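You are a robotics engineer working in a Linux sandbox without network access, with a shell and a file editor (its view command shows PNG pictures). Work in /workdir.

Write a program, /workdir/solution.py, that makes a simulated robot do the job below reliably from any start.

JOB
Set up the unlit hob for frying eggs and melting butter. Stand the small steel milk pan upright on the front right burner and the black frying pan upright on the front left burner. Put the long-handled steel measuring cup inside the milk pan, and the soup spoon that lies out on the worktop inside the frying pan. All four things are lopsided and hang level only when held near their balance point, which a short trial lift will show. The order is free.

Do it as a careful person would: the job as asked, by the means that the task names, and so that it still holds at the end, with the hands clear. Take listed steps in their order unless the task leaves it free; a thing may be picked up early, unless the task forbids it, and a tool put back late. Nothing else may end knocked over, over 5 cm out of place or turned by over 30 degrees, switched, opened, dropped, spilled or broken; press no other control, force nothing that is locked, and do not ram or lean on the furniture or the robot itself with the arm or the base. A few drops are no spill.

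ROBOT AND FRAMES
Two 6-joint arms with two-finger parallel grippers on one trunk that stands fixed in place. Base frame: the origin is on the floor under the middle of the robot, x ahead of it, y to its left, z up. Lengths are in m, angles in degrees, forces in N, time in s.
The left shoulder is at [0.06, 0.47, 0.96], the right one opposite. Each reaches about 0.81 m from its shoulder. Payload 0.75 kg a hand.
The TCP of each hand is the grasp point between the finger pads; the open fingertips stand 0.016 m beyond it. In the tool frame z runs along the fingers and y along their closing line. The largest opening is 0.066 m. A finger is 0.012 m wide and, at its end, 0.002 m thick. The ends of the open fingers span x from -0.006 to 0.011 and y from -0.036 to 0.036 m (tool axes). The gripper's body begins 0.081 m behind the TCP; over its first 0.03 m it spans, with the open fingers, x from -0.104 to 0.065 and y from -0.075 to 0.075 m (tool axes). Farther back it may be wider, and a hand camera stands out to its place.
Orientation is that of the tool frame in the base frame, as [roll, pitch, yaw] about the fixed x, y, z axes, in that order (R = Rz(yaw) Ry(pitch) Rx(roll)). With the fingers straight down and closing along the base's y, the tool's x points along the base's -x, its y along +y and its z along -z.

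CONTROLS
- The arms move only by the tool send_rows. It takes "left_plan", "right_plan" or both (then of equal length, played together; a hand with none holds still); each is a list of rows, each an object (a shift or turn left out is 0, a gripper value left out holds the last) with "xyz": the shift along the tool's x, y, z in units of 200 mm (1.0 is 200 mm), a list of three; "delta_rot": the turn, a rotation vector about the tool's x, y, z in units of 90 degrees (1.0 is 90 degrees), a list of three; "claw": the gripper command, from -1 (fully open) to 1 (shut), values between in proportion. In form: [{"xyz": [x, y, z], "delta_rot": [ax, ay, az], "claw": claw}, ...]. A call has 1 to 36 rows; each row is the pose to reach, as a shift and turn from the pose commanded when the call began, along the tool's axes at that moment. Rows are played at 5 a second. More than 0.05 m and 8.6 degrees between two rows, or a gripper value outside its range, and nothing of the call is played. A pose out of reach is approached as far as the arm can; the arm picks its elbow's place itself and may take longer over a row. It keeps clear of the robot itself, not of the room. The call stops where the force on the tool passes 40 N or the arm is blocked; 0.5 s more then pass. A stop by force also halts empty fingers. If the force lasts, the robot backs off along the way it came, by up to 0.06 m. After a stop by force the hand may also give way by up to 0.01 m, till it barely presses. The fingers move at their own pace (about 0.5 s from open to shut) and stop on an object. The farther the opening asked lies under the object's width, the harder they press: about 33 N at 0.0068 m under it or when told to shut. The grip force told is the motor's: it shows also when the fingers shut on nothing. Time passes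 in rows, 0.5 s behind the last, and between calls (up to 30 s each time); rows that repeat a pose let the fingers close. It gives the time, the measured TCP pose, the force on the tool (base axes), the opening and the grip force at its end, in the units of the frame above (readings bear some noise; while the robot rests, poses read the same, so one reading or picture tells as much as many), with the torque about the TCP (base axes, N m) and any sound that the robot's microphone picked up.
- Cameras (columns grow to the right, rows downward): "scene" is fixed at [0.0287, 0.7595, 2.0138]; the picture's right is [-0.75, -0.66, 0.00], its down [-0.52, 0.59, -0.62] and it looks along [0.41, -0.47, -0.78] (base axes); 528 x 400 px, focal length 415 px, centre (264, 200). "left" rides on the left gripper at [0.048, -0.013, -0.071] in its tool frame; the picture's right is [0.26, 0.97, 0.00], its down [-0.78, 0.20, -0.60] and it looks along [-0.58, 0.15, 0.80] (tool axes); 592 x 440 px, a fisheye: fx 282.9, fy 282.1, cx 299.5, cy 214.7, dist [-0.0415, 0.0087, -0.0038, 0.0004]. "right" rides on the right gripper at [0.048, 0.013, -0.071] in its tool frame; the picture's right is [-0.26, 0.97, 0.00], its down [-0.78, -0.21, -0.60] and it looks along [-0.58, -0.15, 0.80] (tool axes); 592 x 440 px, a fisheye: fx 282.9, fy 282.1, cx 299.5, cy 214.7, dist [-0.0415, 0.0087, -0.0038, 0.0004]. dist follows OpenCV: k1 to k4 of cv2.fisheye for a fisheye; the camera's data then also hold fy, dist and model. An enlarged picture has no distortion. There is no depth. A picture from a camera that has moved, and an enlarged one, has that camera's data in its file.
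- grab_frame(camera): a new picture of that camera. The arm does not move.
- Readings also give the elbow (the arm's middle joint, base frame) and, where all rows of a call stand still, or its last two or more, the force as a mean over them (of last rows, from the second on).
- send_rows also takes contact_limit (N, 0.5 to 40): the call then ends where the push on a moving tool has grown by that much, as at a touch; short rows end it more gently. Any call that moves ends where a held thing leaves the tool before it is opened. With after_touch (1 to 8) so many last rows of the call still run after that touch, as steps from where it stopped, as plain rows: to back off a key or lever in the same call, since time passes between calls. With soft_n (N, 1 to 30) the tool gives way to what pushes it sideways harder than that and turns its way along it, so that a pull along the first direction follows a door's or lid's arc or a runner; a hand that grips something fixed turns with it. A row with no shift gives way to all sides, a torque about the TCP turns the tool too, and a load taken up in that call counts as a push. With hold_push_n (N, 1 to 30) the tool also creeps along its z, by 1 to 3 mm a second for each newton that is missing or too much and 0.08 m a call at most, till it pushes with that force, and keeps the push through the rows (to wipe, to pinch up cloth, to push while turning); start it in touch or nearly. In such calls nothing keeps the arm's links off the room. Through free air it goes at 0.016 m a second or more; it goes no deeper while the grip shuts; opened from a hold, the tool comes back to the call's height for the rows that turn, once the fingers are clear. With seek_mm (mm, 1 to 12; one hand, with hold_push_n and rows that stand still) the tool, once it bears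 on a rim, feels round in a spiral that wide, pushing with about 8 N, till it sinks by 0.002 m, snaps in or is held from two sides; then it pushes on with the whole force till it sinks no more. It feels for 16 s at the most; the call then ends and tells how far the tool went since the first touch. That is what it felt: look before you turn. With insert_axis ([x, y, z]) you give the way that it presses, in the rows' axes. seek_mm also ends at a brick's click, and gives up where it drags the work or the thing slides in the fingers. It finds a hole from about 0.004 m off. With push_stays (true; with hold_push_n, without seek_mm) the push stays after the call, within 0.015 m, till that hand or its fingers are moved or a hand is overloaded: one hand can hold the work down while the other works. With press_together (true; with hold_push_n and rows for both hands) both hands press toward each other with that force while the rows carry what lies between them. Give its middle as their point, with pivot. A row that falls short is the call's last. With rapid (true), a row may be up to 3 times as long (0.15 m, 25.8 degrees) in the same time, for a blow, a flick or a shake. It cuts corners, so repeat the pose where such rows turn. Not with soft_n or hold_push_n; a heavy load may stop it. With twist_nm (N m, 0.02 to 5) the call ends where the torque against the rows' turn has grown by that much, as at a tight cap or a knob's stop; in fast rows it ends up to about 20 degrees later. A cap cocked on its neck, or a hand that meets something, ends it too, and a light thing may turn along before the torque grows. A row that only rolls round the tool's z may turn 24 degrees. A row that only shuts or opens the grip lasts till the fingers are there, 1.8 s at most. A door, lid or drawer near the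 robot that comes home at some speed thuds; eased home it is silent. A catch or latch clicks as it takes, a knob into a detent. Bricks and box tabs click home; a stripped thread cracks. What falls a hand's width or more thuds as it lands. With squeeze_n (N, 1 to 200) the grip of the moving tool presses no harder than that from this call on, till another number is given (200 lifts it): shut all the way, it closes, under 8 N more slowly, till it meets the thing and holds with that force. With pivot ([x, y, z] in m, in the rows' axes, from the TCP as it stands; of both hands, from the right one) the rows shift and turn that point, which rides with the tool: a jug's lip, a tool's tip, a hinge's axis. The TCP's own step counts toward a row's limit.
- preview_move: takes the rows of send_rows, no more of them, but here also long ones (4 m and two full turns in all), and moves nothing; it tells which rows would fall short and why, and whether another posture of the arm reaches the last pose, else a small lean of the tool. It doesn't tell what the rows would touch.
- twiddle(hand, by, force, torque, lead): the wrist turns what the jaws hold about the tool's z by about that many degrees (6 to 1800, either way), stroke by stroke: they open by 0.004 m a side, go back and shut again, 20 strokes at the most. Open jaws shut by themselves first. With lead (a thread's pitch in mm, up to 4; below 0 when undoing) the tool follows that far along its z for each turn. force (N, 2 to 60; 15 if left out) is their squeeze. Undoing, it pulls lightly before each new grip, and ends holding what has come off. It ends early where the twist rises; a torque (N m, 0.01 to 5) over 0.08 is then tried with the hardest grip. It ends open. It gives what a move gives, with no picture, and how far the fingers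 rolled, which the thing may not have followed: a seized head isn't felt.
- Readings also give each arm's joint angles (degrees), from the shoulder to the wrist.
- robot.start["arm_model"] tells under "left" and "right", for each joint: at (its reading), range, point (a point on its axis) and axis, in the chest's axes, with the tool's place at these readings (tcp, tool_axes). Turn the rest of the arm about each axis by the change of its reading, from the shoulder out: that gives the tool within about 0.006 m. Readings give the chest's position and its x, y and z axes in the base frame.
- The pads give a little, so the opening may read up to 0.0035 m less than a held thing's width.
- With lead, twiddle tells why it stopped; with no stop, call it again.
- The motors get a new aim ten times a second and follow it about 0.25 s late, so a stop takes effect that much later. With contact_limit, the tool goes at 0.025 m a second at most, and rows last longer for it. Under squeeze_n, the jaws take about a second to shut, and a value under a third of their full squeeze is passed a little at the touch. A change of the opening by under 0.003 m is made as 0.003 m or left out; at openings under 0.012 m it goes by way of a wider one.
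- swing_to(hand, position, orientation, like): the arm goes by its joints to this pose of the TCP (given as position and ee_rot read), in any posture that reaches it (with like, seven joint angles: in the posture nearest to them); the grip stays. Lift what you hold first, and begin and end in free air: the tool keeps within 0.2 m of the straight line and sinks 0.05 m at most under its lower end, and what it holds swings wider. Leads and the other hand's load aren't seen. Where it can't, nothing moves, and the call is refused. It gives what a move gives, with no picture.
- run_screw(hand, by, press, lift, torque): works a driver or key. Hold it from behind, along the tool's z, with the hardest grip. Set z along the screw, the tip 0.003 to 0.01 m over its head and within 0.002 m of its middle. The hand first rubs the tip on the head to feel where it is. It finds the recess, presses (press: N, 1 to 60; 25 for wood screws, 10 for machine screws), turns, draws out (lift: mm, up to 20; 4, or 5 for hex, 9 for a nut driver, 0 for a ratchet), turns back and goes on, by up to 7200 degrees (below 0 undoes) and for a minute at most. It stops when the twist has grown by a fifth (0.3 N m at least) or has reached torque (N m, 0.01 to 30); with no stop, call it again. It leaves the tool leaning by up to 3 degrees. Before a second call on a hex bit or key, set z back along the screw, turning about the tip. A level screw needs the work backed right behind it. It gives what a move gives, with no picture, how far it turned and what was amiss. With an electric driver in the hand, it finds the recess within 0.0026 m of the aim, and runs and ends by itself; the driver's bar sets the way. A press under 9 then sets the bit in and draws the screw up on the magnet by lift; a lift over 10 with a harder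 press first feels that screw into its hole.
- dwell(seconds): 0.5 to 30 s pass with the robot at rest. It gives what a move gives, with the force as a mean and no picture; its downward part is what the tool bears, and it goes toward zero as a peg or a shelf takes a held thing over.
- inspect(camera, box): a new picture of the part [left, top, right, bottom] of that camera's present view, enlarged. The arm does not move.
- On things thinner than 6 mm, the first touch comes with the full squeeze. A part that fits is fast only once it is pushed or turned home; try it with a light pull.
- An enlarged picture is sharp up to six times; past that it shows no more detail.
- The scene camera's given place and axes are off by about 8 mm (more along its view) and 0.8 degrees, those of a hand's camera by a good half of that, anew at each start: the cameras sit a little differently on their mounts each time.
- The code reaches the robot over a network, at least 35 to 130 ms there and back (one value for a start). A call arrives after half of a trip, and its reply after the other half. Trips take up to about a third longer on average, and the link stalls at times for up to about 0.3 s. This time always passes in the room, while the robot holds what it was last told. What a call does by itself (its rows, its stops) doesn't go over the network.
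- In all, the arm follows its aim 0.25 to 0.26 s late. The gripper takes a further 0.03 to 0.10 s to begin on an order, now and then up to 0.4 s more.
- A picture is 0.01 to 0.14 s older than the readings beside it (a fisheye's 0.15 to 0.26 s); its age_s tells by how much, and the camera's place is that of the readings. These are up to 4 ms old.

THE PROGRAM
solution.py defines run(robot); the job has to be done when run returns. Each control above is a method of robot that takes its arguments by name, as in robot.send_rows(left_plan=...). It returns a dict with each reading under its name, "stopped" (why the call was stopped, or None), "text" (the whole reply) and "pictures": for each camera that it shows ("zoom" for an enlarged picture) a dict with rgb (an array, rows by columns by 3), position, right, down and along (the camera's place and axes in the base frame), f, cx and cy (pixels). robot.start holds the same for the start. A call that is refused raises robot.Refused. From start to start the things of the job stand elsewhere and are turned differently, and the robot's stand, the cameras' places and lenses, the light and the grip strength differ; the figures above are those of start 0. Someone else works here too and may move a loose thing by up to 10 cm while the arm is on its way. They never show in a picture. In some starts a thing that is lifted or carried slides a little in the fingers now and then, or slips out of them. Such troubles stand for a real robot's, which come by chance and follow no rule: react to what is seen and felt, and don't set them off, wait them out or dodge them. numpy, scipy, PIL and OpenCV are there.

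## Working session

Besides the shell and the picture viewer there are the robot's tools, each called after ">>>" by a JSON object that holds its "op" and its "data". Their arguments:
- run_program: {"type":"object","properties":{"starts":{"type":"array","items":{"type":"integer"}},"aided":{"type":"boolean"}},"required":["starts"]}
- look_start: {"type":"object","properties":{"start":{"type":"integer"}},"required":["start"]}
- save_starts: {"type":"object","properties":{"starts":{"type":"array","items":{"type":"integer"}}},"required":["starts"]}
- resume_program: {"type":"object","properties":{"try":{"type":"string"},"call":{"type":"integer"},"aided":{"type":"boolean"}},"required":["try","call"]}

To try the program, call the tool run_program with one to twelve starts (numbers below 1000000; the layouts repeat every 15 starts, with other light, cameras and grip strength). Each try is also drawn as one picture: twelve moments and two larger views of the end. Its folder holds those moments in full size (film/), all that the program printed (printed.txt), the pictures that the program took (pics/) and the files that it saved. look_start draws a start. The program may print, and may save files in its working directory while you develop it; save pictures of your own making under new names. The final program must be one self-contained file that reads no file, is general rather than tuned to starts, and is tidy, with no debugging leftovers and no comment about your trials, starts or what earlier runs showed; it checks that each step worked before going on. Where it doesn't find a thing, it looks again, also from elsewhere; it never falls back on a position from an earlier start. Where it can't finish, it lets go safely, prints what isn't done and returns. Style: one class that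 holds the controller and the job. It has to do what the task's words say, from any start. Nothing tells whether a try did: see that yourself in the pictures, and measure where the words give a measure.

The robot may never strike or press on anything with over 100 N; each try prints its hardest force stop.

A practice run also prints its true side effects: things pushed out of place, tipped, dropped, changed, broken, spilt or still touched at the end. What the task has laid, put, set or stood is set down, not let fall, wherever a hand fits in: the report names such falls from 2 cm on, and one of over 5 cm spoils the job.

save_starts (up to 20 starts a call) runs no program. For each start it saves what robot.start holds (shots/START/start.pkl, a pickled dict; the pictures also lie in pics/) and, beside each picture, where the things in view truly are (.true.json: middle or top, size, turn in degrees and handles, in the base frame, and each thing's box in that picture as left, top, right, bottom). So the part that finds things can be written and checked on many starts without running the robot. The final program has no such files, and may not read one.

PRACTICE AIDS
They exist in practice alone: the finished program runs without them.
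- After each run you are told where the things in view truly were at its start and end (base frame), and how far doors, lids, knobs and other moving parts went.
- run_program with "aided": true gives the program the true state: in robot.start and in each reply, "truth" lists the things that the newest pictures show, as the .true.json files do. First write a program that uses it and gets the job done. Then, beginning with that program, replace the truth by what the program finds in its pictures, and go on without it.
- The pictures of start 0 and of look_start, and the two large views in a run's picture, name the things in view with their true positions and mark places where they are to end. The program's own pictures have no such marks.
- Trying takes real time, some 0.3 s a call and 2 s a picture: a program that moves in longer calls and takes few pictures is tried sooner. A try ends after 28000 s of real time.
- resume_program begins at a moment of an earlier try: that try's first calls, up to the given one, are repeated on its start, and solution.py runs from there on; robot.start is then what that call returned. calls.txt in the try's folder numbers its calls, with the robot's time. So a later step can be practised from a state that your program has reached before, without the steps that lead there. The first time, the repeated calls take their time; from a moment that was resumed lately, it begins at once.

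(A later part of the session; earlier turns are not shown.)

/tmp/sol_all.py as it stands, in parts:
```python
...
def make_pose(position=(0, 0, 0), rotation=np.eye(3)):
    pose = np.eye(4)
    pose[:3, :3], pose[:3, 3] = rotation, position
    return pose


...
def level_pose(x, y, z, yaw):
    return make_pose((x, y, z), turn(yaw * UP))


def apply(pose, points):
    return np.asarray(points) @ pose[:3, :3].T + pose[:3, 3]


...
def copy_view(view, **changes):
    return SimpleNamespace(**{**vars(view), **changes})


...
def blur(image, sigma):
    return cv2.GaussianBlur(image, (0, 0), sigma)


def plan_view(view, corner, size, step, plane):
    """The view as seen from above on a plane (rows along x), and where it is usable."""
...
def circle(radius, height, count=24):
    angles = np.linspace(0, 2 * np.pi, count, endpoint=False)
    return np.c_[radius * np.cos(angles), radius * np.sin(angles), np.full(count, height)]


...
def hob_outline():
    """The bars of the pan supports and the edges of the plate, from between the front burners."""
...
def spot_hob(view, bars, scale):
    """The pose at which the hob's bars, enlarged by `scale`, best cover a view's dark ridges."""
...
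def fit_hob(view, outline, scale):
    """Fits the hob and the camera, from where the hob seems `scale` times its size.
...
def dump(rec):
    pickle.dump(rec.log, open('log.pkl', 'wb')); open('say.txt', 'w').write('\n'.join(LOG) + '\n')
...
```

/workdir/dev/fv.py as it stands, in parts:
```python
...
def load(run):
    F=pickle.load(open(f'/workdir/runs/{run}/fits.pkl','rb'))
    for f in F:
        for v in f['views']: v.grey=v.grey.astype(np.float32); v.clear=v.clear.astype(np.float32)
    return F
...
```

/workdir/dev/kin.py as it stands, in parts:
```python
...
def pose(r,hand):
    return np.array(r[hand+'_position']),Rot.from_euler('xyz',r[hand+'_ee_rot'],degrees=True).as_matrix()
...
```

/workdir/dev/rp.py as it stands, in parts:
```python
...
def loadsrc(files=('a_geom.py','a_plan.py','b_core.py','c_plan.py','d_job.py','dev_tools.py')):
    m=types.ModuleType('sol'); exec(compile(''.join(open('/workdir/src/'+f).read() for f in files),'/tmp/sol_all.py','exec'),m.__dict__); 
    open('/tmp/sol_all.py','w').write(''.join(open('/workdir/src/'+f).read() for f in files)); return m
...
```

```bash
cd /workdir && cat src/c_plan.py src/d_job.py src/e_run.py; cat dev/pp.py; nproc; free -g
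```

```text
    # ------------------------------------------------------------ planning

    def clearance(self, points, ignore=(), blocks=HOB_BLOCKS):
        """For each set of points, how far it keeps from these blocks and from the things."""
        distances = [thing_distance(SHAPES[name], pose, points)
                     for name, pose in self.things.items() if name not in ignore]
        return np.min(distances + [block_distance(blocks, self.hob, points)], axis=0).min(axis=-1)

    def crowding(self, points):
        """The cost of coming near the tall things at the back; over 1 inside their zone."""
        return ramp(block_distance(BACK_BLOCKS, self.hob, points).min(), MARGIN, 0)

    def cargo(self, name):
        """A thing together with whatever lies in it."""
        inward, radius = np.linalg.inv(self.things[name]), SHAPES[name]["rim"][0]
        return [name] + [other for other in HOLDER if HOLDER[other] == name and other in self.things
                         and np.linalg.norm(apply(inward, self.things[other][:3, 3])) < radius]

    def burner(self, hand):
        return self.hob @ make_pose((0, SIDE[hand] * BURNER_SPAN, GRATE - WORKTOP))

    def goals(self, name, grasp):
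        """The poses in which a thing may end, each with a cost."""
        hand = HAND[name]
        if name not in HOLDER:
            # With the handle over a bar of the support, a lopsided pan stands firmest.
            return [(self.burner(hand) @ level_pose(0, 0, 0, np.radians(yaw * SIDE[hand])), cost)
                    for yaw, cost in ((90, 0.0), (180, 0.1), (0, 0.3), (-90, 0.3))]
        floor = self.things[HOLDER[name]] @ make_pose(SHAPES[HOLDER[name]]["floor"][1] * UP)
        if name == "soup spoon":
            (x, y), yaws = (-0.0645, 0), range(0, 360, 15)
        else:
            # The cup stands off the middle to leave room for fingers that reach into the pan.
            aside = 0.012 if grasp.contact[0] < 0.08 else 0.0
            (x, y), yaws = -aside * unit(grasp.contact[:2]), range(45, 316, 15)
        height, pitch = IN_PAN[name]
        inside = make_pose((x, y, height), turn([0, -pitch, 0]))
        return [(floor @ level_pose(0, 0, 0, np.radians(yaw)) @ inside, 0.0) for yaw in yaws]

    def route(self, start, end, spin, points, ignore=(), blocks=HOB_BLOCKS, margin=MARGIN):
        """A low way from start to end: the straight line, raised where points come too near."""
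        distance = np.linalg.norm(gap(start, end)[:2])
        line = glide(start, end, spin, int(max(distance / 0.02, abs(spin) / 0.1)) + 3)
        swept = np.array([apply(pose, points) for pose in line])
        lifts = np.zeros(len(line))
        for lift in np.arange(0, 0.16, 0.01):
            lifts[self.clearance(swept + lift * UP, ignore, blocks) < margin] = lift + 0.01
        heights = maximum_filter1d(line[:, 2, 3] + lifts, 5)
        rising, falling = np.maximum.accumulate(heights), np.maximum.accumulate(heights[::-1])[::-1]
        line[:, 2, 3] = np.minimum(rising, falling)
        return line

    def gripping_pose(self, name, grasp):
        """The hand's pose for a grasp, with the open fingertips clear of the worktop."""
        thing = self.things[name]
        if name == "soup spoon":    # it may lie rolled: the fingers meet it half way
            neck, roll = make_pose(grasp.contact), np.arcsin(thing[2, 1])
            thing = thing @ neck @ make_pose(rotation=turn([-roll / 2, 0, 0])) @ np.linalg.inv(neck)
        tips = apply(thing @ grasp.pose, finger_sections(grasp.opening)[:, 0])
        return raised(thing @ grasp.pose, max(WORKTOP - tips[..., 2].min(), 0))

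    def tightness(self, gripping, thing, opening, ignore):
        """The cost of the open hand's nearness to all else on the last stretch to a thing."""
        points = apply(gripping, approach_points(opening))
        # What the thing stands on is no obstacle.
        points[..., 2] = np.maximum(points[..., 2], thing[2, 3] + 0.02)
        room = self.clearance(points, ignore)
        return ramp(room, 0.014, 0.003) + 2 * self.crowding(points) if room > 0.003 else np.inf

    def options(self, name):
        """Every grasp that the arm can reach, with every goal and way round and a rough cost."""
        hand, start = HAND[name], self.things[name]
        for grasp in self.grasps[name]:
            gripping = self.gripping_pose(name, grasp)
            at_start = np.array([gripping, backed(gripping, STAND_OFF)])
            base = grasp.cost + 10 * grasp.lever
            base += self.tightness(gripping, start, grasp.opening, [name])
            if base + strain_cost(hand, at_start) == np.inf:
                continue
            for goal, cost in self.goals(name, grasp):
                for spin in spins_between(start, goal):
                    way = glide(raised(start, 0.05), raised(goal, hop_height(name)), spin, 12)
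                    poses = np.concatenate([at_start, way @ grasp.pose, [goal @ grasp.pose]])
                    total = base + cost + strain_cost(hand, poses) + 0.15 * abs(spin)
                    yield SimpleNamespace(grasp=grasp, goal=goal, spin=spin, cost=total)

    def plan(self, name):
        """The best option once the room at the goal and the way there are counted in, or None."""
        start, hop, cargo = raised(self.things[name], 0.02), hop_height(name), self.cargo(name)
        best, limit = None, MOST_COST
        for option in sorted(self.options(name), key=lambda option: option.cost):
            if option.cost >= limit:
                break
            grasp, goal = option.grasp, option.goal
            option.cost += self.tightness(goal @ grasp.pose, goal, grasp.release, cargo)
            if option.cost >= limit:
                continue
            points = np.r_[thing_points(SHAPES[name]), apply(grasp.pose, hand_points(grasp.width))]
            way = self.route(start, raised(goal, hop), option.spin, points, cargo)
            extra_height = max(way[:, 2, 3].max() - goal[2, 3] - hop, 0)
            option.cost += (5 * extra_height + 2 * ramp(extra_height, 0.05, 0.1)
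                            + 2 * self.crowding(np.array([apply(pose, points) for pose in way])))
            if option.cost < limit and strain_cost(HAND[name], way @ grasp.pose) < np.inf:
                best, limit = option, option.cost
        return best

    # ------------------------------------------------------------ looking for things

    def middle(self, name):
        """The middle of a thing with its handle, where it was last seen."""
        shape = SHAPES[name]
        return apply(self.things[name], ((shape["handle"][-1][0] - shape["rim"][0]) / 2, 0, 0))

    def note(self, name, pose):
        self.things[name] = pose
        self.in_doubt.discard(name)

    def over_supports(self, pose):
        x, y, _ = apply(np.linalg.inv(self.hob), pose[:3, 3])
        front, back, right, left, _ = SUPPORTS
        return front < x < back and right < y < left

    def close_up(self, name, margin=0.02):
        points = apply(self.things[name], thing_points(SHAPES[name]))
        return self.scene_close_up(np.vstack([points + shift for shift in circle(margin, 0, 4)]))

    def survey(self, hand):
        """Pictures of the hand's side of the worktop, from postures that also calibrate its arm."""
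        side, front, views = SIDE[hand], self.hob[0, 3] + COUNTER_FRONT, []
        self.rise(hand)
        for x, y, z, yaw, lean in SURVEY:
            self.swing(hand, hand_pose((front + x, side * y, z), side * yaw, lean))
            views.append(self.hand_view(hand, calibrate=True))
        return views

    def look_around(self, hand, spot):
        """Two pictures of a spot from different sides."""
        away = spot - SHOULDER[hand]
        distance, views = np.hypot(*away[:2]), []
        lean = np.interp(distance, (0.5, 0.62), (0, 20))
        for aside in (-0.5, 0.5):
            facing = np.arctan2(away[1], away[0]) + aside
            x, y, _ = spot - np.clip(distance - 0.25, 0.03, 0.12) * heading(facing)
            self.travel(hand, hand_pose((x, y, WORKTOP + 0.2), np.degrees(facing), lean))
            views.append(self.hand_view(hand, calibrate=True))
        return views

    def search(self, name, views, low, high, fallen=False):
        """Looks for a thing between two corners and keeps its pose; tells if it is there.

        One that may have fallen is also looked for in its pan, and leaning on the hob.
        """
        model = views, SHAPES[name], self.outlines[name]
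        fits = [(score, pose) for level in (WORKTOP, GRATE)
                for score, pose in search_outline(*model, low, high, [make_pose(level * UP)])
                if self.over_supports(pose) == (level == GRATE)]
        if fallen and HOLDER.get(name) in self.things:
            pan = self.things[HOLDER[name]][:3, 3]
            (radius, floor), (height, pitch) = SHAPES[HOLDER[name]]["floor"], IN_PAN[name]
            plane = make_pose((pan[2] + floor + height) * UP)
            fits += search_outline(*model, pan[:2] - radius, pan[:2] + radius, [plane], pitch)
        if fallen and all(score < CERTAIN for score, _ in fits):
            planes = list(leaning_planes(self.hob, SIDE[HAND[name]]))
            fits += [(score, pose) for score, pose in search_outline(*model, low, high, planes)
                     if apply(pose, thing_points(SHAPES[name]))[:, 2].min() > WORKTOP - 0.01]
        score, pose = max(fits, key=lambda fit: fit[0], default=(0.0, None))
        if score >= FOUND:
            self.note(name, pose)
        return score >= FOUND

    def look_for(self, name):
        """Finds a thing again: near its last place, or else anywhere on its side."""
        hand = HAND[name]
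        self.grip(hand, FULL_OPENING)
        if name in self.things:
            spot = self.things[name][:2, 3]
            views = self.look_around(hand, self.middle(name)) + self.close_up(name, 0.12)
            if self.search(name, views, spot - 0.15, spot + 0.15, True):
                return True
        views = self.survey(hand)
        self.park(hand)
        return self.search(name, views + [self.scene_mosaic()], *self.side_of(name))

    def track(self, name, views, guess, slack):
        """Refits a thing close to a guess of its pose; tells if it is there."""
        pose = fit_outline(views, self.outlines[name], guess, slack)
        there = visible_score(views, self.outlines[name], pose) >= TRACKED
        if there:
            self.note(name, pose)
        return there

    def glance(self, name, margin=0.02):
        """A thing from the scene camera and from close by, where its edges may lie farther off."""
        view = self.hand_view(HAND[name])
        view.edges = [blur(part, 2.0) for part in edge_field(view.grey, 1.5)]
        return [view] + self.close_up(name, margin)

    def confirm(self, name, views):
        """Measures a thing where it was set down; it stays in doubt if it isn't seen there."""
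        self.in_doubt.add(name)
        if name in HOLDER:
            return self.track(name, views, self.things[name], LEANING)
        spot = self.things[name][:2, 3]
        return self.search(name, views, spot - 0.03, spot + 0.03)

    def stands_still(self, name):
        """Tells if a pan is where it was, or at least isn't seen anywhere else near by."""
        before, views = self.things[name], self.glance(name, 0.1)
        if visible_score(views, self.outlines[name], before) < FOUND:
            self.search(name, views, before[:2, 3] - 0.12, before[:2, 3] + 0.12)
        if np.linalg.norm(gap(before, self.things[name])[:3]) > 0.012:
            self.in_doubt.add(name)
        return name not in self.in_doubt

    # ------------------------------------------------------------ handling

    def travel(self, hand, target):
        """Takes the empty hand to a pose, over whatever is in the way."""
        if self.true_pose(hand)[0, 3] < 0.15:
            self.swing(hand, hand_pose((0.30, SIDE[hand] * 0.42, 1.14)))
        start, points = self.true_pose(hand), hand_points(self.opening(hand))
        spin = min(spins_between(start, target), key=lambda spin: 0.01 * abs(spin)
                   + arm_strain(hand, glide(start, target, spin, 40)).max())
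        way = self.route(start, target, spin, points, (), np.r_[HOB_BLOCKS, BACK_BLOCKS], 0.025)
        return self.follow(hand, [*way, target], 0.14)

    def rise(self, hand):
        """Takes the empty hand up and toward its shoulder, from where it can swing freely."""
        pose = self.true_pose(hand)
        if pose[2, 3] < WORKTOP + 0.2 or pose[0, 3] > 0.45:
            away = pose[:3, 3] - SHOULDER[hand]
            facing = np.arctan2(away[1], away[0])
            position = SHOULDER[hand] + 0.32 * heading(facing) + 0.18 * UP
            self.travel(hand, hand_pose(position, np.degrees(facing)))

    def reach(self, name, grasp):
        """Brings the open fingers round a thing; tells if it was still there to be gripped."""
        hand, planned = HAND[name], self.things[name]
        self.grip(hand, grasp.opening)
        if self.travel(hand, backed(self.gripping_pose(name, grasp), STAND_OFF)):
            return False
        for distances in ((STAND_OFF,), (0.04, 0.012)):
            gripping = self.gripping_pose(name, grasp)
            if any(self.move(hand, backed(gripping, distance)) for distance in distances):
                return False
            if not self.track(name, self.glance(name), planned, RELATIVE):
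                return False
        return not self.move(hand, self.gripping_pose(name, grasp), 0.002, patience=0.006)

    def pinches(self):
        """Tells by the fingers' opening if the load is between them."""
        return 0.0006 < self.opening(HAND[self.load.name]) < self.load.grasp.width + 0.008

    def holds(self):
        """Tells if the load may still be held: a spoon that rolls onto its side can't be felt."""
        return self.pinches() or self.load.name == "soup spoon"

    def measure_load(self):
        """Refits the load in the fingers, where it may have turned or slid; tells if it is seen."""
        load, hand = self.load, self.true_pose(HAND[self.load.name])
        self.things[load.name] = hand @ load.held
        if load.name == "soup spoon":    # too slender to be measured between the fingers
            return False
        score, pose, shifted = fit_hanging(self.glance(load.name), self.outlines[load.name],
                                           hand, load.seat, load.score == 0)
        if score < max(TRACKED, 0.5 * load.score):
            return False
        self.things[load.name], load.held, load.score = pose, np.linalg.inv(hand) @ pose, score
        if shifted:
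            load.seat = load.held
        return True

    def droop(self):
        """The turn of the load in the fingers since it was gripped, about the tool's axes."""
        return gap(self.load.gripped, self.load.held)[3:]

    def firmly_held(self):
        """Tells if the load is still deep in the fingers and hangs nearly level."""
        load = self.load
        if not self.holds() or (not self.measure_load() and load.name not in HOLDER):
            return False
        slide = apply(load.held - load.gripped, load.grasp.contact)[2]
        return self.pinches() and slide < 0.012 and np.linalg.norm(self.droop()) < load.leeway

    def over_bare_worktop(self):
        """Tells if the load could be set straight down where it hangs, and be gripped there."""
        thing, points = self.things[self.load.name], thing_points(SHAPES[self.load.name])
        below = level_pose(*thing[:2, 3], WORKTOP, yaw_of(thing))
        room = 0.04 if self.load.name in HOLDER else 0.0
        return self.clearance(apply(below, points), self.load.cargo) > room

    def hand_on_load(self):
        """The hand's pose in an upright frame under the load's rim, at its lowest point.

        The hand turns to set a drooping load level, but by LEVELLING at most.
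        """
        droop, shape = self.droop(), SHAPES[self.load.name]
        rest = max(np.linalg.norm(droop) - LEVELLING, 0)
        hand = np.linalg.inv(nudge(self.load.held, np.r_[0, 0, 0, -rest * unit(droop)]))
        x, y, _ = apply(hand @ self.load.held, shape["rim"][1] * UP)
        lowest = apply(hand @ self.load.held, thing_points(shape))[:, 2].min()
        return make_pose((-x, -y, -lowest)) @ hand

    def lift(self, name, grasp):
        """Grips a thing and makes a short trial lift; tells if it hangs level in the fingers."""
        hand, origin = HAND[name], self.things[name]
        held = np.linalg.inv(self.true_pose(hand)) @ origin
        # Its pose in the hand: as gripped, as it sat after its last slip, and as it is held now.
        self.load = SimpleNamespace(name=name, grasp=grasp, origin=origin, cargo=self.cargo(name),
                                    gripped=held, seat=held, held=held,
                                    score=0, leeway=np.radians(15))
        self.grip(hand, 0, rows=4)
        height = self.true_pose(hand)[2, 3] + TRIAL_LIFT
        for _ in range(4):
            missing = height - self.true_pose(hand)[2, 3]
            if not self.pinches():
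                return False
            if missing > 0.004 and self.correct(hand, np.r_[missing * UP, 0, 0, 0]):
                return False
        return self.firmly_held()

    def carry(self, goal, hop, spin):
        """Carries the load low and level to `hop` above a goal, leg by leg; tells if it got there.

        If the load shifts in the fingers, it stops short, but only where it can be set down.
        """
        name, hand = self.load.name, HAND[self.load.name]
        if name in HOLDER:
            self.load.leeway = np.radians(60)
        now = self.true_pose(hand) @ np.linalg.inv(self.hand_on_load())
        start, end = level_pose(*now[:3, 3], yaw_of(now)), raised(goal, hop)
        spin = min(spins_between(start, end), key=lambda way_round: abs(way_round - spin))
        points = np.r_[thing_points(SHAPES[name]),
                       apply(self.hand_on_load(), hand_points(self.opening(hand)))]
        way = self.route(start, end, spin, points, self.load.cargo)
        for leg in legs_of(np.concatenate([[now], way, [end]])):
            if self.follow(hand, leg @ self.hand_on_load(), 0.08):
                return False
            if not self.firmly_held() and (self.over_bare_worktop() or not self.holds()):
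                return False
        return True

    def lower(self, bottom):
        """Lowers the hand to a pose, or till its load stands; gives the height that is left.

        A standing load shows in steps that the hand doesn't follow. So does the joints' friction,
        which is why it takes more of them the higher the hand still is.
        """
        hand, unfollowed = HAND[self.load.name], 0.0
        height = self.true_pose(hand)[2, 3] - bottom[2, 3]
        for _ in range(24):
            if height < 0.0015 or unfollowed > 0.008 + min(height, 0.025) or not self.holds():
                break
            error = gap(self.true_pose(hand), bottom)
            step = min(np.clip(height / 2, 0.005, 0.015), height)
            stopped = self.correct(hand, np.r_[0.6 * error[:2], -step, 0.5 * error[3:]])
            sunk = height - (self.true_pose(hand)[2, 3] - bottom[2, 3])
            height -= sunk
            unfollowed = 0.0 if sunk > 0.6 * step else unfollowed + step - sunk
            if stopped:
                break
        self.things[self.load.name] = self.true_pose(hand) @ self.load.held
        return height

    def set_down(self, goal):
        """Lowers the load onto its goal; tells if it can be let go there."""
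        name, hand = self.load.name, HAND[self.load.name]
        goal = raised(goal, -0.001 if name in HOLDER else -0.003)
        bottom = goal @ self.hand_on_load()
        above = raised(bottom, max(self.true_pose(hand)[2, 3] - bottom[2, 3], 0))
        if self.move(hand, above, 0.004) or (self.lower(bottom) > 0.014 and name in HOLDER):
            return False
        if np.linalg.norm(self.droop()) > LEVELLING:
            # It stands on one edge by now, and rights itself in the fingers as the hand sinks on.
            self.load.held = self.load.gripped
            self.lower(goal @ self.hand_on_load())
        return self.holds()

    def give_up_load(self):
        """Sets the load down at once; a small thing is first taken back to where there is room."""
        if self.load.name in HOLDER and self.holds() and not self.over_bare_worktop():
            self.carry(self.load.origin, TRIAL_LIFT, 0.0)
        hand = self.true_pose(HAND[self.load.name])
        thing = hand @ self.load.held
        level = GRATE if self.over_supports(thing) else WORKTOP
        self.lower(raised(hand, level - 0.003 - thing[2, 3]))

    def let_go(self, hand, opening):
        """Opens the fingers and draws them back along themselves."""
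        self.load = None
        self.grip(hand, opening, rows=3)
        pose = self.true_pose(hand)
        self.follow(hand, [pose, backed(pose, STAND_OFF)], 0.06)

    # ------------------------------------------------------------ the job

    def in_place(self, name):
        """Tells if a pan was last seen upright on its burner, or a small thing inside its pan."""
        holder = HOLDER.get(name)
        if name in self.in_doubt or holder in self.in_doubt:
            return False
        pose = self.things[name]
        if holder is None:
            offset = pose[:3, 3] - self.burner(HAND[name])[:3, 3]
            return np.linalg.norm(offset) < 0.02 and tilt_of(pose) < 6
        middle = self.middle(name) if name == "soup spoon" else pose[:3, 3]
        x, y, z = apply(np.linalg.inv(self.things[holder]), middle)
        return np.hypot(x, y) < 0.45 * SHAPES[holder]["floor"][0] and z < 0.025

    def try_to_place(self, name):
        """One go at taking a thing to its goal; unless it is then seen there, it is in doubt."""
        hand, cargo, plan = HAND[name], self.cargo(name), self.plan(name)
        placed = False
        if plan is not None:
            placed = (self.reach(name, plan.grasp) and self.lift(name, plan.grasp)
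                      and self.carry(plan.goal, hop_height(name), plan.spin)
                      and (name not in HOLDER or self.stands_still(HOLDER[name]))
                      and self.set_down(plan.goal))
            if self.load and not placed:
                self.give_up_load()
                # The next go prefers a grasp nearer to the balance point.
                for grasp in self.grasps[name]:
                    grasp.cost += 5 * grasp.lever
            plan.grasp.cost += 0.1
            self.let_go(hand, plan.grasp.release if placed else plan.grasp.opening)
        self.in_doubt.update(cargo)
        return placed and self.confirm(name, self.glance(name))

    def serve(self, hand):
        """Puts the pan of this side on its burner, and then the small thing into it."""
        names, lost = things_of(hand), set()
        for _ in range(8):
            for name in names:
                if name in self.in_doubt - lost and not self.look_for(name):
                    lost.add(name)
            waiting = [name for name in names if not self.in_place(name)]
            if not waiting or waiting[0] in lost:
                break
            self.try_to_place(waiting[0])
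        self.rise(hand)
        self.park(hand)

    def look_at_hob(self):
        """Finds the hob and maps the worktop; gives the scene picture, or None without a hob."""
        for turned_out in (False, True, False):
            for hand, side in SIDE.items():
                if turned_out:
                    self.swing(hand, hand_pose((0.24, side * 0.70, 1.14)))
                else:
                    self.park(hand)
            scene = self.scene_mosaic()
            if self.find_hob(scene):
                self.map_worktop(scene)
                return scene
        return None

    def set_up_hob(self):
        """Serves both sides, then checks all four things and puts right what is amiss."""
        scene = self.look_at_hob()
        if scene is None:
            print("The hob wasn't found.")
            return
        for hand in SIDE:
            views = self.survey(hand) + [scene]
            for name in things_of(hand):
                self.search(name, views, *self.side_of(name))
            self.serve(hand)
        for _ in range(2):
            for name in [name for name in HAND if self.in_place(name)]:
                self.confirm(name, self.close_up(name))
            hands = [hand for hand in SIDE if not all(map(self.in_place, things_of(hand)))]
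            if not hands:
                break
            for hand in hands:
                self.serve(hand)

    def run(self):
        try:
            self.set_up_hob()
        except self.robot.Refused as refusal:
            print("A call was refused:", refusal)
            if self.load:
                self.in_doubt.add(self.load.name)
                self.give_up_load()
                self.let_go(HAND[self.load.name], self.load.grasp.opening)
        for name in HAND:
            if not self.in_place(name):
                print("Not done: the", name, "isn't seen in its place.")


def run(robot):
    HobJob(robot).run()
from rp import *
import json,glob,cv2,os
def pic(f):
    j=json.load(open(f[:-4]+'.json')); j={k:(np.array(v) if isinstance(v,list) else v) for k,v in j.items()}; j['rgb']=cv2.imread(f)[...,::-1].copy(); return j
def mosaics(S,run):
    fs=sorted(glob.glob(f'/workdir/runs/{run}/pics/*.png'),key=lambda f:int(os.path.basename(f).split('_')[0])); st=pickle.load(open('/workdir/shots/0/start.pkl','rb'))
    for i,f in enumerate(fs):
        if f.endswith('scene.png') and not f.endswith('/000_scene.png'):
            class R:
                start=st; k=i
                def grab_frame(s,**a): return {'pictures':{'scene':pic(fs[s.k])}}
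                def inspect(s,**a): s.k+=1; return {'pictures':{'zoom':pic(fs[s.k])}}
            job=S.HobJob(R()); yield job,job.scene_mosaic()
2
               total        used        free      shared  buff/cache   available
Mem:               3           0           3           0           0           3
Swap:              0           0           0
```

```bash
cd /workdir && cat src/a_plan.py; ls dev runs | head -300 | tr '\n' ' '
```

```text
# ---------------------------------------------------------------- reach, room and grasps

# What a hand or its load must keep off, in the hob's frame: x range, y range, top.
SUPPORTS = (-0.110, 0.335, -0.332, 0.332, GRATE - WORKTOP)
HOB_BLOCKS = np.array([
    SUPPORTS,
    (-0.175, 0.335, -0.345, 0.345, 0.009),      # the plate
    (-0.160, -0.110, -0.160, 0.160, 0.032)])    # the knobs
BACK_BLOCKS = np.array([
    (0.180, 0.600, 0.300, 1.300, 0.250),        # the back of the worktop, where tall things stand
    (0.120, 0.600, -1.300, -0.360, 0.250),
    (0.055, 0.600, -1.300, -0.620, 0.300),
    (0.335, 0.600, -1.300, 1.300, 1.000)])      # the wall

# The hand that handles each thing, and the pan that each small thing goes into.
HAND = {"frying pan": "left", "soup spoon": "left", "milk pan": "right", "measuring cup": "right"}
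HOLDER = {"soup spoon": "frying pan", "measuring cup": "milk pan"}
# How a small thing rests in its pan, as height and pitch: the cup's handle lies on the rim.
IN_PAN = {"soup spoon": (0.0, 0.0), "measuring cup": (0.0056, np.radians(9))}
# About where each thing balances, from its bowl's middle toward its handle.
BALANCE = {"frying pan": 0.045, "milk pan": 0.035, "measuring cup": 0.025, "soup spoon": 0.045}

# From where a hand looks over its side: x from the worktop's edge, y, z, yaw and lean.
SURVEY = ((0.0, 0.42, 1.14, 0, 0), (0.0, 0.70, 1.14, 0, 0), (0.11, 0.72, 1.11, -80, 0),
          (0.16, 0.60, 1.10, 0, 30), (0.14, 0.45, 1.12, 80, 15))

STAND_OFF = 0.065             # from a grasp, where the hand stops to look
TRIAL_LIFT = 0.025            # its height, at which a load also arrives over its place
LEG = 0.04                    # a load is carried this far between two looks at it
MARGIN = 0.018                # and keeps this far from everything
LEVELLING = np.radians(12)    # the most that the hand turns to set a drooping load level
MOST_COST = 14.0              # of a plan that is still carried out


def things_of(hand):
    return [name for name in HAND if HAND[name] == hand]


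def hop_height(name):
    """How high over its goal a thing arrives: clear of the support, or of its pan's rim."""
    return TRIAL_LIFT + (SHAPES[HOLDER[name]]["rim"][1] - 0.005 if name in HOLDER else 0)


def leaning_planes(hob, side):
    """The planes in which a thing may lean on the front, the corner or this side of the hob."""
    for (front, _, _, half, top), leans in zip(HOB_BLOCKS, (range(5, 41, 5), (5, 11))):
        corner = hob @ make_pose((front, side * half, top))
        for downhill in map(heading, side * np.radians(np.linspace(90, 180, 7))):
            for lean in np.radians(leans):
                tipped = corner @ make_pose(rotation=turn(lean * np.cross(UP, downhill)))
                yield tipped @ np.linalg.inv(corner) @ make_pose((WORKTOP + top) * UP)


def ramp(value, low, high):
    return np.maximum((value - low) / (high - low), 0)


def angle_between(a, b):
    return np.degrees(np.arccos(np.clip((a * b).sum(axis=-1), -1, 1)))


def arm_axes(hand, poses):
    """For poses of the hand: the wrist from the shoulder, and the axes of the joints up to it."""
    pointing = poses[..., :3, 2]
    wrist = poses[..., :3, 3] - HAND_LENGTH * pointing - SHOULDER[hand]
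    outward, across = unit(wrist), unit(np.cross(UP, wrist))
    bend = np.arccos(np.minimum(np.linalg.norm(wrist, axis=-1, keepdims=True) / (2 * ARM_LINK), 1))
    forearm = np.cos(bend) * outward - np.sin(bend) * np.cross(outward, across)
    return wrist, across, forearm, unit(np.cross(forearm, pointing))


def arm_strain(hand, poses):
    """How near each pose of the hand is to the arm's limits: 0 at ease, 1 at a limit."""
    wrist, across, forearm, hinge = arm_axes(hand, poses)
    pitch = angle_between(forearm, poses[..., :3, 2])
    return np.max([ramp(np.linalg.norm(wrist, axis=-1), 0.53, 0.595),
                   ramp(np.linalg.norm(wrist[..., :2], axis=-1), 0.22, 0.12),
                   ramp(pitch, 105, 122), ramp(pitch, 40, 15),
                   ramp(angle_between(hinge, across), 50, 110),
                   ramp(angle_between(hinge, poses[..., :3, 1]), 120, 165)], axis=0)


def strain_cost(hand, poses):
    strain = arm_strain(hand, poses).max()
    return 1.5 * strain ** 2 + 3 * ramp(strain, 1.0, 1.15) if strain < 1.15 else np.inf


def error_model(hand, pose, camera=None):
    """The 6 x 15 matrix that turns an arm's errors into the error of its TCP, or of its camera."""
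    wrist, across, forearm, hinge = arm_axes(hand, pose)
    point = (pose if camera is None else camera)[:3, 3] - SHOULDER[hand]
    joints = ((0, UP), (0, across), (wrist - ARM_LINK * forearm, across),
              (wrist, forearm), (wrist, hinge), (wrist, pose[:3, 2]))
    columns = np.array([np.r_[np.cross(axis, point - spot), axis] for spot, axis in joints]).T
    mount = np.kron(np.eye(2), pose[:3, :3]) * (camera is not None)
    return np.hstack([columns, mount, np.eye(6)[:, :3]])


def hand_points(opening):
    """Points on the fingers, the gripper's body and its camera, in the tool frame."""
    sections = finger_sections(opening)[:, :5]
    fingers = [(sections[:, :-1] + share * np.diff(sections, axis=1)).reshape(-1, 3)
               for share in (0, 0.25, 0.5, 0.75)]
    body = [(x, y, z) for x in np.linspace(-0.104, 0.065, 10) for y in np.linspace(-0.075, 0.075, 9)
            for z in (-0.081, -0.111) if z > -0.1 or abs(y) > 0.07 or not -0.1 < x < 0.06]
    camera = [(x, y, z) for x, z in ((0.065, -0.058), (0.05, -0.069))
              for y in np.linspace(-0.035, 0.035, 6)]
    return np.vstack(fingers + [body, camera])


def approach_points(opening):
    """The hand's points all along the last stretch to a grasp."""
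    return np.vstack([hand_points(opening) - back * UP for back in (0, 0.02, 0.04, 0.06)])


def thing_points(shape):
    """Points on the rim, the foot and the underside of the handle, in the thing's frame."""
    x, z, _, thickness = np.array(shape["handle"]).T
    along = np.linspace(x[0], x[-1] + 0.01, 12)
    foot = shape["floor"][0] if shape["floor"] else 0.005
    return np.vstack([circle(*shape["rim"], 36), circle(foot, 0, 36),
                      np.c_[along, np.zeros(12), np.interp(along, x, z - thickness)]])


def line_distance(points, corners):
    """From points in a plane to a chain of straight lines."""
    distances = []
    for start, end in zip(corners, corners[1:]):
        line = np.subtract(end, start)
        share = np.clip((points - start) @ line / (line @ line), 0, 1)
        distances.append(np.linalg.norm(points - start - share[..., None] * line, axis=-1))
    return np.min(distances, axis=0)


def thing_distance(shape, pose, points):
    x, y, z = np.moveaxis(apply(np.linalg.inv(pose), points), -1, 0)
    foot = shape["floor"][0] if shape["floor"] else 0.005
    bowl = line_distance(np.stack([np.hypot(x, y), z], -1), [(0, 0), (foot, 0), shape["rim"]])
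    handle = np.array(shape["handle"])
    spine = np.vstack([(shape["rim"][0], handle[0, 1]), handle[:, :2], handle[-1, :2] + (0.005, 0)])
    width, thickness = handle[:, 2:].max(axis=0)
    aside = np.maximum(np.abs(y) - width + thickness, 0)
    return np.minimum(bowl, np.hypot(line_distance(np.stack([x, z], -1), spine), aside) - thickness)


def block_distance(blocks, hob, points):
    """From points to the nearest of these blocks; negative inside."""
    x, y, z = np.moveaxis(apply(np.linalg.inv(hob), points)[..., None], -2, 0)
    x0, x1, y0, y1, top = blocks.T
    outside = np.array([np.maximum(x0 - x, x - x1), np.maximum(y0 - y, y - y1), z - top])
    distances = np.linalg.norm(np.maximum(outside, 0), axis=0) + np.minimum(outside.max(axis=0), 0)
    return distances.min(axis=-1)


def glide(start, end, spin, count):
    """Poses along a straight line that turn by `spin` about the vertical on the way."""
    rest = gap(start, nudge(end, np.r_[0, 0, 0, -spin * UP]))
    shares = np.linspace(0, 1, count)[:, None]
    poses = np.tile(np.eye(4), (count, 1, 1))
    poses[:, :3, 3] = start[:3, 3] + shares * rest[:3]
    poses[:, :3, :3] = turn(shares * spin * UP) @ turn(shares * rest[3:]) @ start[:3, :3]
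    return poses


def legs_of(way):
    """Splits a way into stretches of about one LEG."""
    lengths = step_lengths(way, 0.15)
    marks = (np.cumsum(lengths) - lengths / 2) // LEG
    return [way[1:][marks == mark] for mark in np.unique(marks)]


def spins_between(start, end):
    """The two ways round from one pose to another, as angles about the vertical."""
    (xx, xy), (yx, yy) = (end[:3, :3] @ start[:3, :3].T)[:2, :2]
    spin = np.arctan2(yx - xy, xx + yy)
    return spin, spin - np.copysign(2 * np.pi, spin)


def make_grasp(contact, axes, depth, openings, cost):
    """A grasp in the thing's frame whose fingertips reach `depth` beyond the point of contact.

    `openings` are those of the fingers as they come, as they hold and as they leave.
    """
    pose = make_pose(contact + (depth - FINGERTIP) * axes[:, 2], axes)
    return SimpleNamespace(pose=pose, contact=contact, cost=cost,
                           opening=openings[0], width=openings[1], release=openings[2])


def wall_grasps(radius, height, slope, depth, release, azimuths, leans):
    """Pinches of a bowl's wall at these angles from the handle, leaning along the wall."""
    grasps, slope = [], np.radians(slope)
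    for outward in map(heading, np.radians(azimuths)):
        down = -np.sin(slope) * outward - np.cos(slope) * UP
        contact = radius * outward + height * UP + (depth - 0.012) * down
        for closing in np.outer((-1, 1), np.cos(slope) * outward - np.sin(slope) * UP):
            axes = np.c_[np.cross(closing, down), closing, down]
            grasps += [make_grasp(contact, axes @ turn([0, -np.radians(lean), 0]), 0.012,
                                  (0.028, 0.003, release), abs(lean) / 100) for lean in leans]
    return grasps


def handle_grasps(x, height, width, depth, leans):
    """Pinches of a handle's edges, with the camera facing the bowl or the handle's end."""
    contact, openings = np.array([x, 0, height]), (0.038, width, width + 0.013)
    return [make_grasp(contact, hand_pose(contact, yaw, lean)[:3, :3], depth - abs(lean) / 7000,
                       openings, abs(lean) / 100 + (yaw == 0) * 0.2)
            for yaw in (180, 0) for lean in leans]


def all_grasps():
    """For each thing, the grasps that the open hand can take without meeting the thing itself."""
    leans = (0, 15, 25, 35)
    grasps = {
        "frying pan": wall_grasps(0.1227, 0.043, 33, 0.036, 0.028,
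                                  (-60, -45, -35, 35, 45, 60), (0,)),
        "milk pan": wall_grasps(0.067, 0.0713, 0, 0.042, 0.028,
                                (-150, -135, -50, 45, 60, 75, 90, 110, 130, 150, 180), leans),
        "measuring cup": [
            *wall_grasps(0.039, 0.052, 3, 0.026, 0.018, (-90, -70, -50, 50, 70, 90), leans),
            *handle_grasps(0.059, 0.0513, 0.017, 0.023, (-15, *leans)),
            *handle_grasps(0.100, 0.0515, 0.018, 0.023, (-15, *leans))],
        "soup spoon": handle_grasps(0.050, 0.017, 0.006, 0.014, leans),
    }
    for name, shape in SHAPES.items():
        for grasp in grasps[name]:
            grasp.lever = np.linalg.norm(grasp.contact[:2] - (BALANCE[name], 0))
        grasps[name] = [grasp for grasp in grasps[name] if thing_distance(
            shape, np.linalg.inv(grasp.pose), approach_points(grasp.opening)).min() > 0.002]
    return grasps
dev: fv.py fv2.py hob.py hobfit.pkl hobset.pkl hobset.py kin.pkl kin.py lib.py mkreplay.py mont.py mosaics.pkl objv.py pp.py reg.pkl reg.py rerun.py rp.py seg.sh shape.py sm.py sp.sh t1.py t10.py t11.py t12.py t13.py t14.py t15.py t16.py t17.py t18.py t19.py t2.py t20.py t21.py t22.py t23.py t24.py t25.py t26.py t27.py t28.py t29.py t3.py t30.py t31.py t32.py t33.py t4.py t5.py t6.py t7.py t8.py t9.py tr.py v1.py  runs: 002_start12 003_start0 003_start12 003_start4 004_start1 004_start10 005_start10 006_start2 007_start2 007_start3 007_start7 008_start15 008_start16 008_start19 008_start20 008_start21 008_start23 008_start24 008_start25 009_start20 010_start16 010_start17 010_start18 010_start20 010_start26 010_start27 010_start28 010_start29 011_start30 011_start31 011_start32 011_start33 011_start34 011_start35 012_start1 012_start10 012_start4 012_start7 012_start8 013_start36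 013_start37 013_start38 013_start39 013_start40 013_start41 013_start42 013_start43 013_start44 014_start45 014_start46 014_start47 014_start48 014_start49 014_start50 014_start51 014_start52 015_start23 015_start49 015_start51 015_start52 016_start52 017_start52 018_start52 019_start52 020_start52 021_start52 022_start53 022_start54 022_start55 022_start56 022_start57 022_start58 022_start59 022_start60 
```

```bash
cd /workdir/dev && cat hobset.py; ls -la hobset.pkl; cat > t34.py <<'EOF'
from rp import *
import cv2
S=loadsrc()
D=pickle.load(open('hobset.pkl','rb'))
def get(k):
    v,t=D[k]; return S.copy_view(v,grey=v.grey.astype(np.float32),clear=v.clear.astype(np.float32)),t
print(list(D))
ims=[]
for k in ('m54','m43','s1014','s1081','m53','m55'):
    v,t=get(k); print(k,v.pose[:3,3].round(2),t)
    g,c=S.plan_view(v,np.array([0.1,-0.8]),(280,400),0.004,S.make_pose((S.GRATE-0.008)*S.UP))
    im=np.clip(255*(np.clip(np.exp(g)-12,0,None)/255)**0.6,0,255).astype(np.uint8)
    im=cv2.cvtColor(im,cv2.COLOR_GRAY2BGR)
    cv2.circle(im,(int((t[1]+.8)/.004),int((t[0]-.1)/.004)),3,(0,0,255),-1)
    ims.append(cv2.resize(im[::-1,::-1],None,fx=1.5,fy=1.5))
cv2.imwrite('/tmp/v.png',np.vstack([np.hstack(ims[:3]),np.hstack(ims[3:])]))
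EOF
python3 t34.py
```

```text
from pp import *
S=loadsrc()
HOB={}
for s in range(15):
    for f in [f for k in [s]+[k for k in range(1000,1100) if k%15==s] for f in glob.glob(f'/workdir/shots/{k}/pics/*.true.json')]:
        j=json.load(open(f)); j=j if isinstance(j,list) else j.get('things',j)
        for t in j:
            if t['name']=='front left burner': HOB[s]=(t['top'][0],round(t['top'][1]-.225,3))
def small(v): return S.SimpleNamespace(**{**vars(v),'grey':v.grey.astype(np.float16),'clear':v.clear>.5,'edges':None})
D={}
for run,(v,T) in pickle.load(open('mosaics.pkl','rb')).items(): D['m'+run.split('start')[1]]=(v,HOB[int(run.split('start')[1])%15])
for d in sorted(glob.glob('/workdir/runs/01[45]_*')+glob.glob('/workdir/runs/022_*')):
    s=int(d.split('start')[1]); D['m%d'%s]=(small(next(mosaics(S,os.path.basename(d)))[1]),HOB[s%15])
for s in range(1000,1100):
    v=S.make_view(pickle.load(open(f'/workdir/shots/{s}/start.pkl','rb'))['pictures']['scene'])
    v.grey=cv2.resize(v.grey,None,fx=3,fy=3,interpolation=cv2.INTER_CUBIC); v.clear=np.ones_like(v.grey); v.focal=v.focal*3; v.centre=(v.centre+.5)*3-.5
    D['s%d'%s]=(small(v),HOB[s%15])
pickle.dump(D,open('hobset.pkl','wb')); print(len(D),HOB)
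P=np.array([np.r_[v.pose[:3,3],v.focal[0]/3] for v,_ in D.values()]); print(P.min(0),P.max(0)); print(np.sort(P[:,1]).round(2)[[0,1,2,3,4,5,6,7,-5,-4,-3,-2,-1]])
print([k for k,(v,_) in D.items() if v.pose[1,3]<-1.45])
-rw-r--r-- 1 agent agent 866825367 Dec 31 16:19 hobset.pkl
['m1', 'm10', 'm2', 'm3', 'm7', 'm15', 'm16', 'm19', 'm20', 'm21', 'm23', 'm24', 'm25', 'm17', 'm18', 'm26', 'm27', 'm28', 'm29', 'm30', 'm31', 'm32', 'm33', 'm34', 'm35', 'm4', 'm8', 'm36', 'm37', 'm38', 'm39', 'm40', 'm41', 'm42', 'm43', 'm44', 'm45', 'm46', 'm47', 'm48', 'm49', 'm50', 'm51', 'm52', 'm53', 'm54', 'm55', 'm56', 'm57', 'm58', 'm59', 'm60', 's1000', 's1001', 's1002', 's1003', 's1004', 's1005', 's1006', 's1007', 's1008', 's1009', 's1010', 's1011', 's1012', 's1013', 's1014', 's1015', 's1016', 's1017', 's1018', 's1019', 's1020', 's1021', 's1022', 's1023', 's1024', 's1025', 's1026', 's1027', 's1028', 's1029', 's1030', 's1031', 's1032', 's1033', 's1034', 's1035', 's1036', 's1037', 's1038', 's1039', 's1040', 's1041', 's1042', 's1043', 's1044', 's1045', 's1046', 's1047', 's1048', 's1049', 's1050', 's1051', 's1052', 's1053', 's1054', 's1055', 's1056', 's1057', 's1058', 's1059', 's1060', 's1061', 's1062', 's1063', 's1064', 's1065', 's1066', 's1067', 's1068', 's1069', 's1070', 's1071', 's1072', 's1073', 's1074', 's1075', 's1076', 's1077', 's1078', 's1079', 's1080', 's1081', 's1082', 's1083', 's1084', 's1085', 's1086', 's1087', 's1088', 's1089', 's1090', 's1091', 's1092', 's1093', 's1094', 's1095', 's1096', 's1097', 's1098', 's1099']
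m54 [-0.05 -1.81  2.17] (0.535, -0.035)
m43 [-0.   -1.58  2.24] (0.535, -0.085)
s1014 [ 0.39 -1.52  1.92] (0.535, -0.035)
s1081 [ 0.58 -1.73  2.29] (0.585, -0.085)
m53 [0.27 0.65 2.01] (0.535, -0.085)
m55 [ 0.3  -1.18  2.19] (0.585, -0.035)
```

View /tmp/v.png

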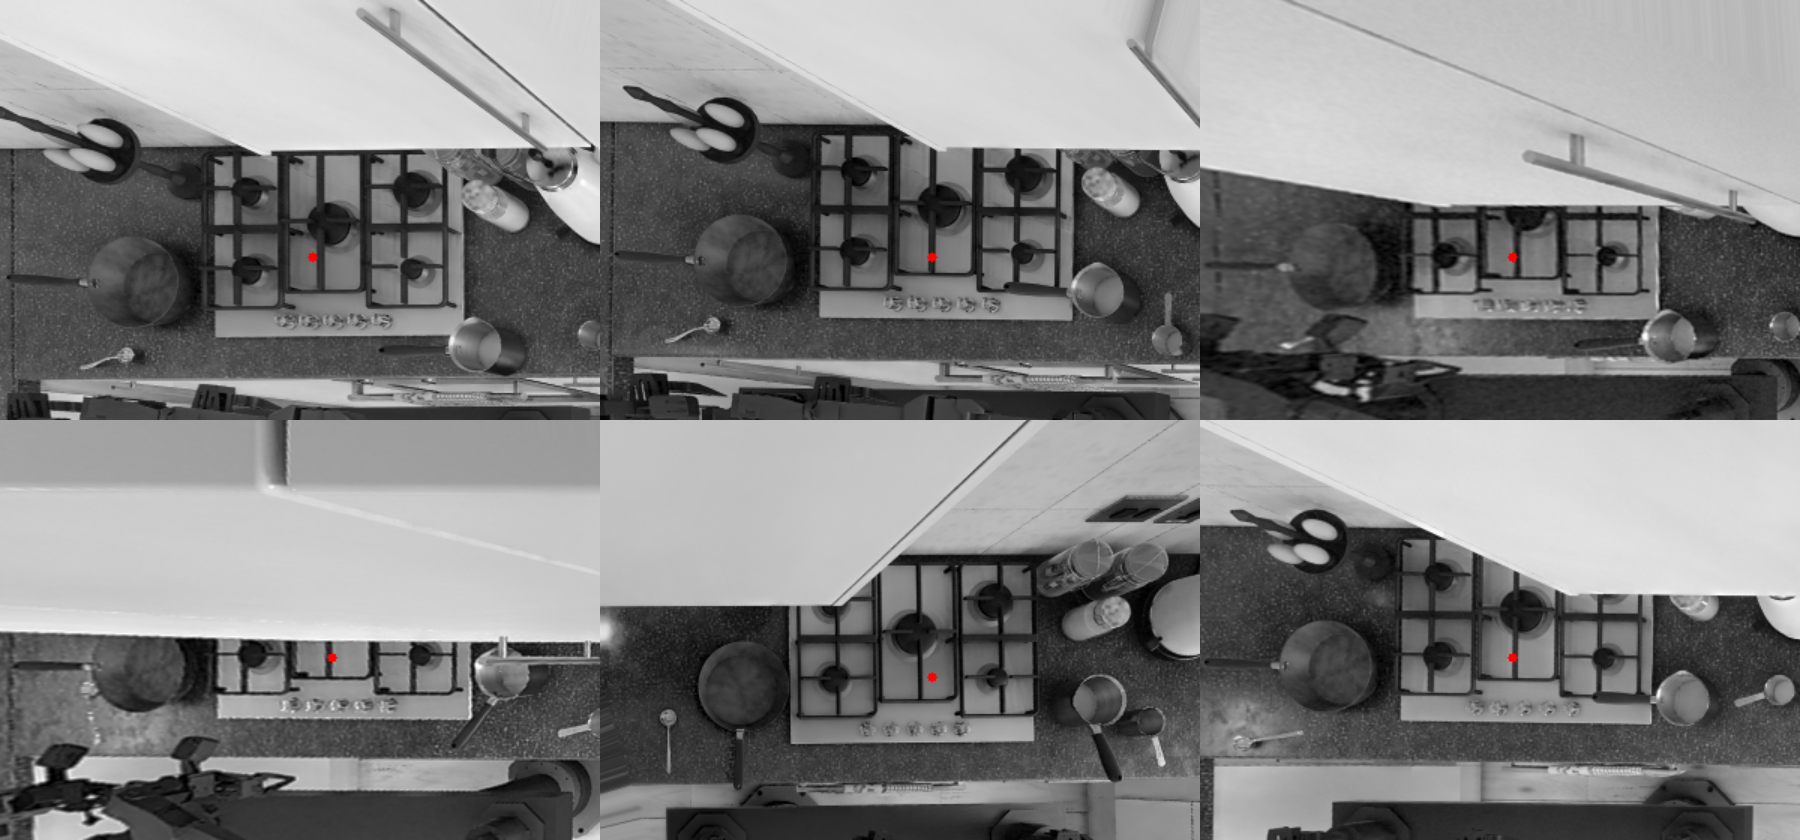

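```bash
cd /workdir/dev && cat > t35.py <<'EOF'
from rp import *
import cv2
cv2.setNumThreads(2)
S=loadsrc()
D=pickle.load(open('hobset.pkl','rb'))
def get(k):
    v,t=D[k]; return S.copy_view(v,grey=v.grey.astype(np.float32),clear=v.clear.astype(np.float32)),t
# cache plan views
P={}
for k in D:
    v,t=get(k)
    g,c=S.plan_view(v,np.array([0.1,-0.8]),(280,400),0.004,S.make_pose((S.GRATE-0.008)*S.UP))
    P[k]=(g,t,v.pose)
pickle.dump(P,open('hobplan.pkl','wb'))
v,t=get('m54'); o=S.hob_outline(); t0=time.time(); S.spot_hob(v,o.points[o.width>0],1.0); print(time.time()-t0); t0=time.time(); S.fit_hob(v,o,1.0); print(time.time()-t0)
EOF
python3 t35.py
cat > t36.py <<'EOF'
from rp import *
import cv2
S=loadsrc(); blur=S.blur
P=pickle.load(open('hobplan.pkl','rb')); o=S.hob_outline(); sel=o.width>0; bars=o.points[sel]; alongx=np.abs(o.tangents[sel][:,0])>.5
step,corner,half=0.004,np.array([0.1,-0.8]),105
def old(g): r=np.clip(blur(g,3.)-blur(g,1.),-.15,.15); return r,r
def hat(g):
    s=blur(g,.7); r=np.minimum(cv2.morphologyEx(s,cv2.MORPH_BLACKHAT,np.ones((7,7))),.3); r=blur(r,1.)-blur(r,5.); return r,r
def ori(g,d=3,c=.3):
    s=blur(g,.8); out=[]
    for ax in (1,0):
        r=np.minimum(np.roll(s,d,ax),np.roll(s,-d,ax))-s
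        r=np.clip(r,0,c); out.append(blur(r,1.)-blur(r,6.))
    return out
def ori2(g,d=3,c=.3):
    s=blur(g,.8); a,b=[np.clip(np.minimum(np.roll(s,d,ax),np.roll(s,-d,ax))-s,0,c) for ax in (1,0)]
    r=blur(a-b,1.); return r,-r
T={}
for sc in np.linspace(.96,1.05,4):
    for yaw in np.radians(np.arange(-6,6.1,1.5)):
        cells=(S.apply(S.level_pose(0,0,0,yaw),sc*bars)[:,:2]/step).round().astype(int)+half
        tt=np.zeros((2,2*half+1,2*half+1),np.float32); tt[(np.where(alongx,0,1),*cells.T)]=1; T[sc,yaw]=tt
for f in (old,hat,ori,ori2):
    R=[]
    for k,(g,t,_) in P.items():
        a,b=f(g)
        if a is b: M=np.max([cv2.matchTemplate(a,tt.sum(0),cv2.TM_CCORR) for tt in T.values()],0)
        elif f is ori2: M=np.max([cv2.matchTemplate(a,tt[0]-tt[1],cv2.TM_CCORR) for tt in T.values()],0)
        else: M=np.max([cv2.matchTemplate(a,tt[0],cv2.TM_CCORR)+cv2.matchTemplate(b,tt[1],cv2.TM_CCORR) for tt in T.values()],0)
        i,j=np.indices(M.shape); X=corner[0]+step*(i+half); Y=corner[1]+step*(j+half)
        near=np.hypot(X-t[0],Y-t[1])<.10
        b_=np.unravel_index(np.where(near,M,-9).argmax(),M.shape); far=np.hypot(X-X[b_],Y-Y[b_])>.03
        R.append((M[b_]/M[far].max(),k,round(X[b_]-t[0],3),round(Y[b_]-t[1],3)))
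    R.sort(); print(f.__name__,'median %.2f'%np.median([r[0] for r in R]),[(round(float(r[0]),2),)+r[1:] for r in R[:8]],[round(float(r[0]),2) for r in R if r[1]=='m54'])
    print('  far',sorted([(round(float(np.hypot(r[2],r[3])),3),r[1]) for r in R])[-5:])
EOF
time python3 t36.py
```

```text
0.08040976524353027
0.4439351558685303
old median 1.58 [(1.03, 's1064', np.float64(-0.015), np.float64(0.017)), (1.06, 's1034', np.float64(-0.015), np.float64(-0.019)), (1.08, 's1085', np.float64(-0.015), np.float64(-0.041)), (1.08, 'm54', np.float64(0.069), np.float64(-0.037)), (1.17, 's1043', np.float64(-0.015), np.float64(-0.003)), (1.18, 's1071', np.float64(-0.005), np.float64(-0.003)), (1.19, 's1072', np.float64(-0.005), np.float64(-0.017)), (1.19, 's1078', np.float64(-0.015), np.float64(0.025))] [1.08]
  far [(0.044, 's1085'), (0.054, 's1065'), (0.059, 's1019'), (0.069, 's1003'), (0.078, 'm54')]
hat median 1.77 [(1.12, 'm54', np.float64(0.069), np.float64(-0.037)), (1.18, 's1003', np.float64(0.069), np.float64(0.001)), (1.22, 's1034', np.float64(-0.015), np.float64(-0.015)), (1.25, 's1064', np.float64(-0.015), np.float64(0.025)), (1.33, 's1078', np.float64(-0.015), np.float64(0.025)), (1.38, 's1043', np.float64(-0.015), np.float64(-0.003)), (1.41, 's1009', np.float64(-0.015), np.float64(0.047)), (1.42, 's1094', np.float64(0.009), np.float64(-0.003))] [1.12]
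  far [(0.047, 's1065'), (0.049, 's1009'), (0.067, 's1019'), (0.069, 's1003'), (0.078, 'm54')]
ori median 1.91 [(0.95, 'm54', np.float64(0.069), np.float64(-0.041)), (1.24, 's1064', np.float64(-0.015), np.float64(0.025)), (1.25, 's1085', np.float64(-0.015), np.float64(-0.037)), (1.25, 's1034', np.float64(-0.015), np.float64(-0.011)), (1.31, 's1043', np.float64(-0.015), np.float64(-0.003)), (1.32, 's1003', np.float64(0.065), np.float64(0.001)), (1.36, 's1083', np.float64(0.027), np.float64(0.033)), (1.36, 's1019', np.float64(-0.015), np.float64(0.065))] [0.95]
  far [(0.047, 's1065'), (0.049, 's1009'), (0.065, 's1003'), (0.067, 's1019'), (0.08, 'm54')]
ori2 median 1.89 [(0.95, 'm54', np.float64(0.073), np.float64(-0.041)), (1.25, 's1064', np.float64(-0.015), np.float64(0.025)), (1.29, 's1019', np.float64(-0.015), np.float64(0.065)), (1.29, 's1003', np.float64(0.065), np.float64(0.001)), (1.3, 's1034', np.float64(-0.015), np.float64(-0.011)), (1.34, 's1083', np.float64(0.027), np.float64(0.033)), (1.35, 's1085', np.float64(-0.015), np.float64(-0.037)), (1.37, 's1043', np.float64(-0.015), np.float64(-0.003))] [0.95]
  far [(0.047, 's1065'), (0.049, 's1009'), (0.065, 's1003'), (0.067, 's1019'), (0.084, 'm54')]
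real	1m8.034s
user	1m7.859s
sys	0m0.098s
```

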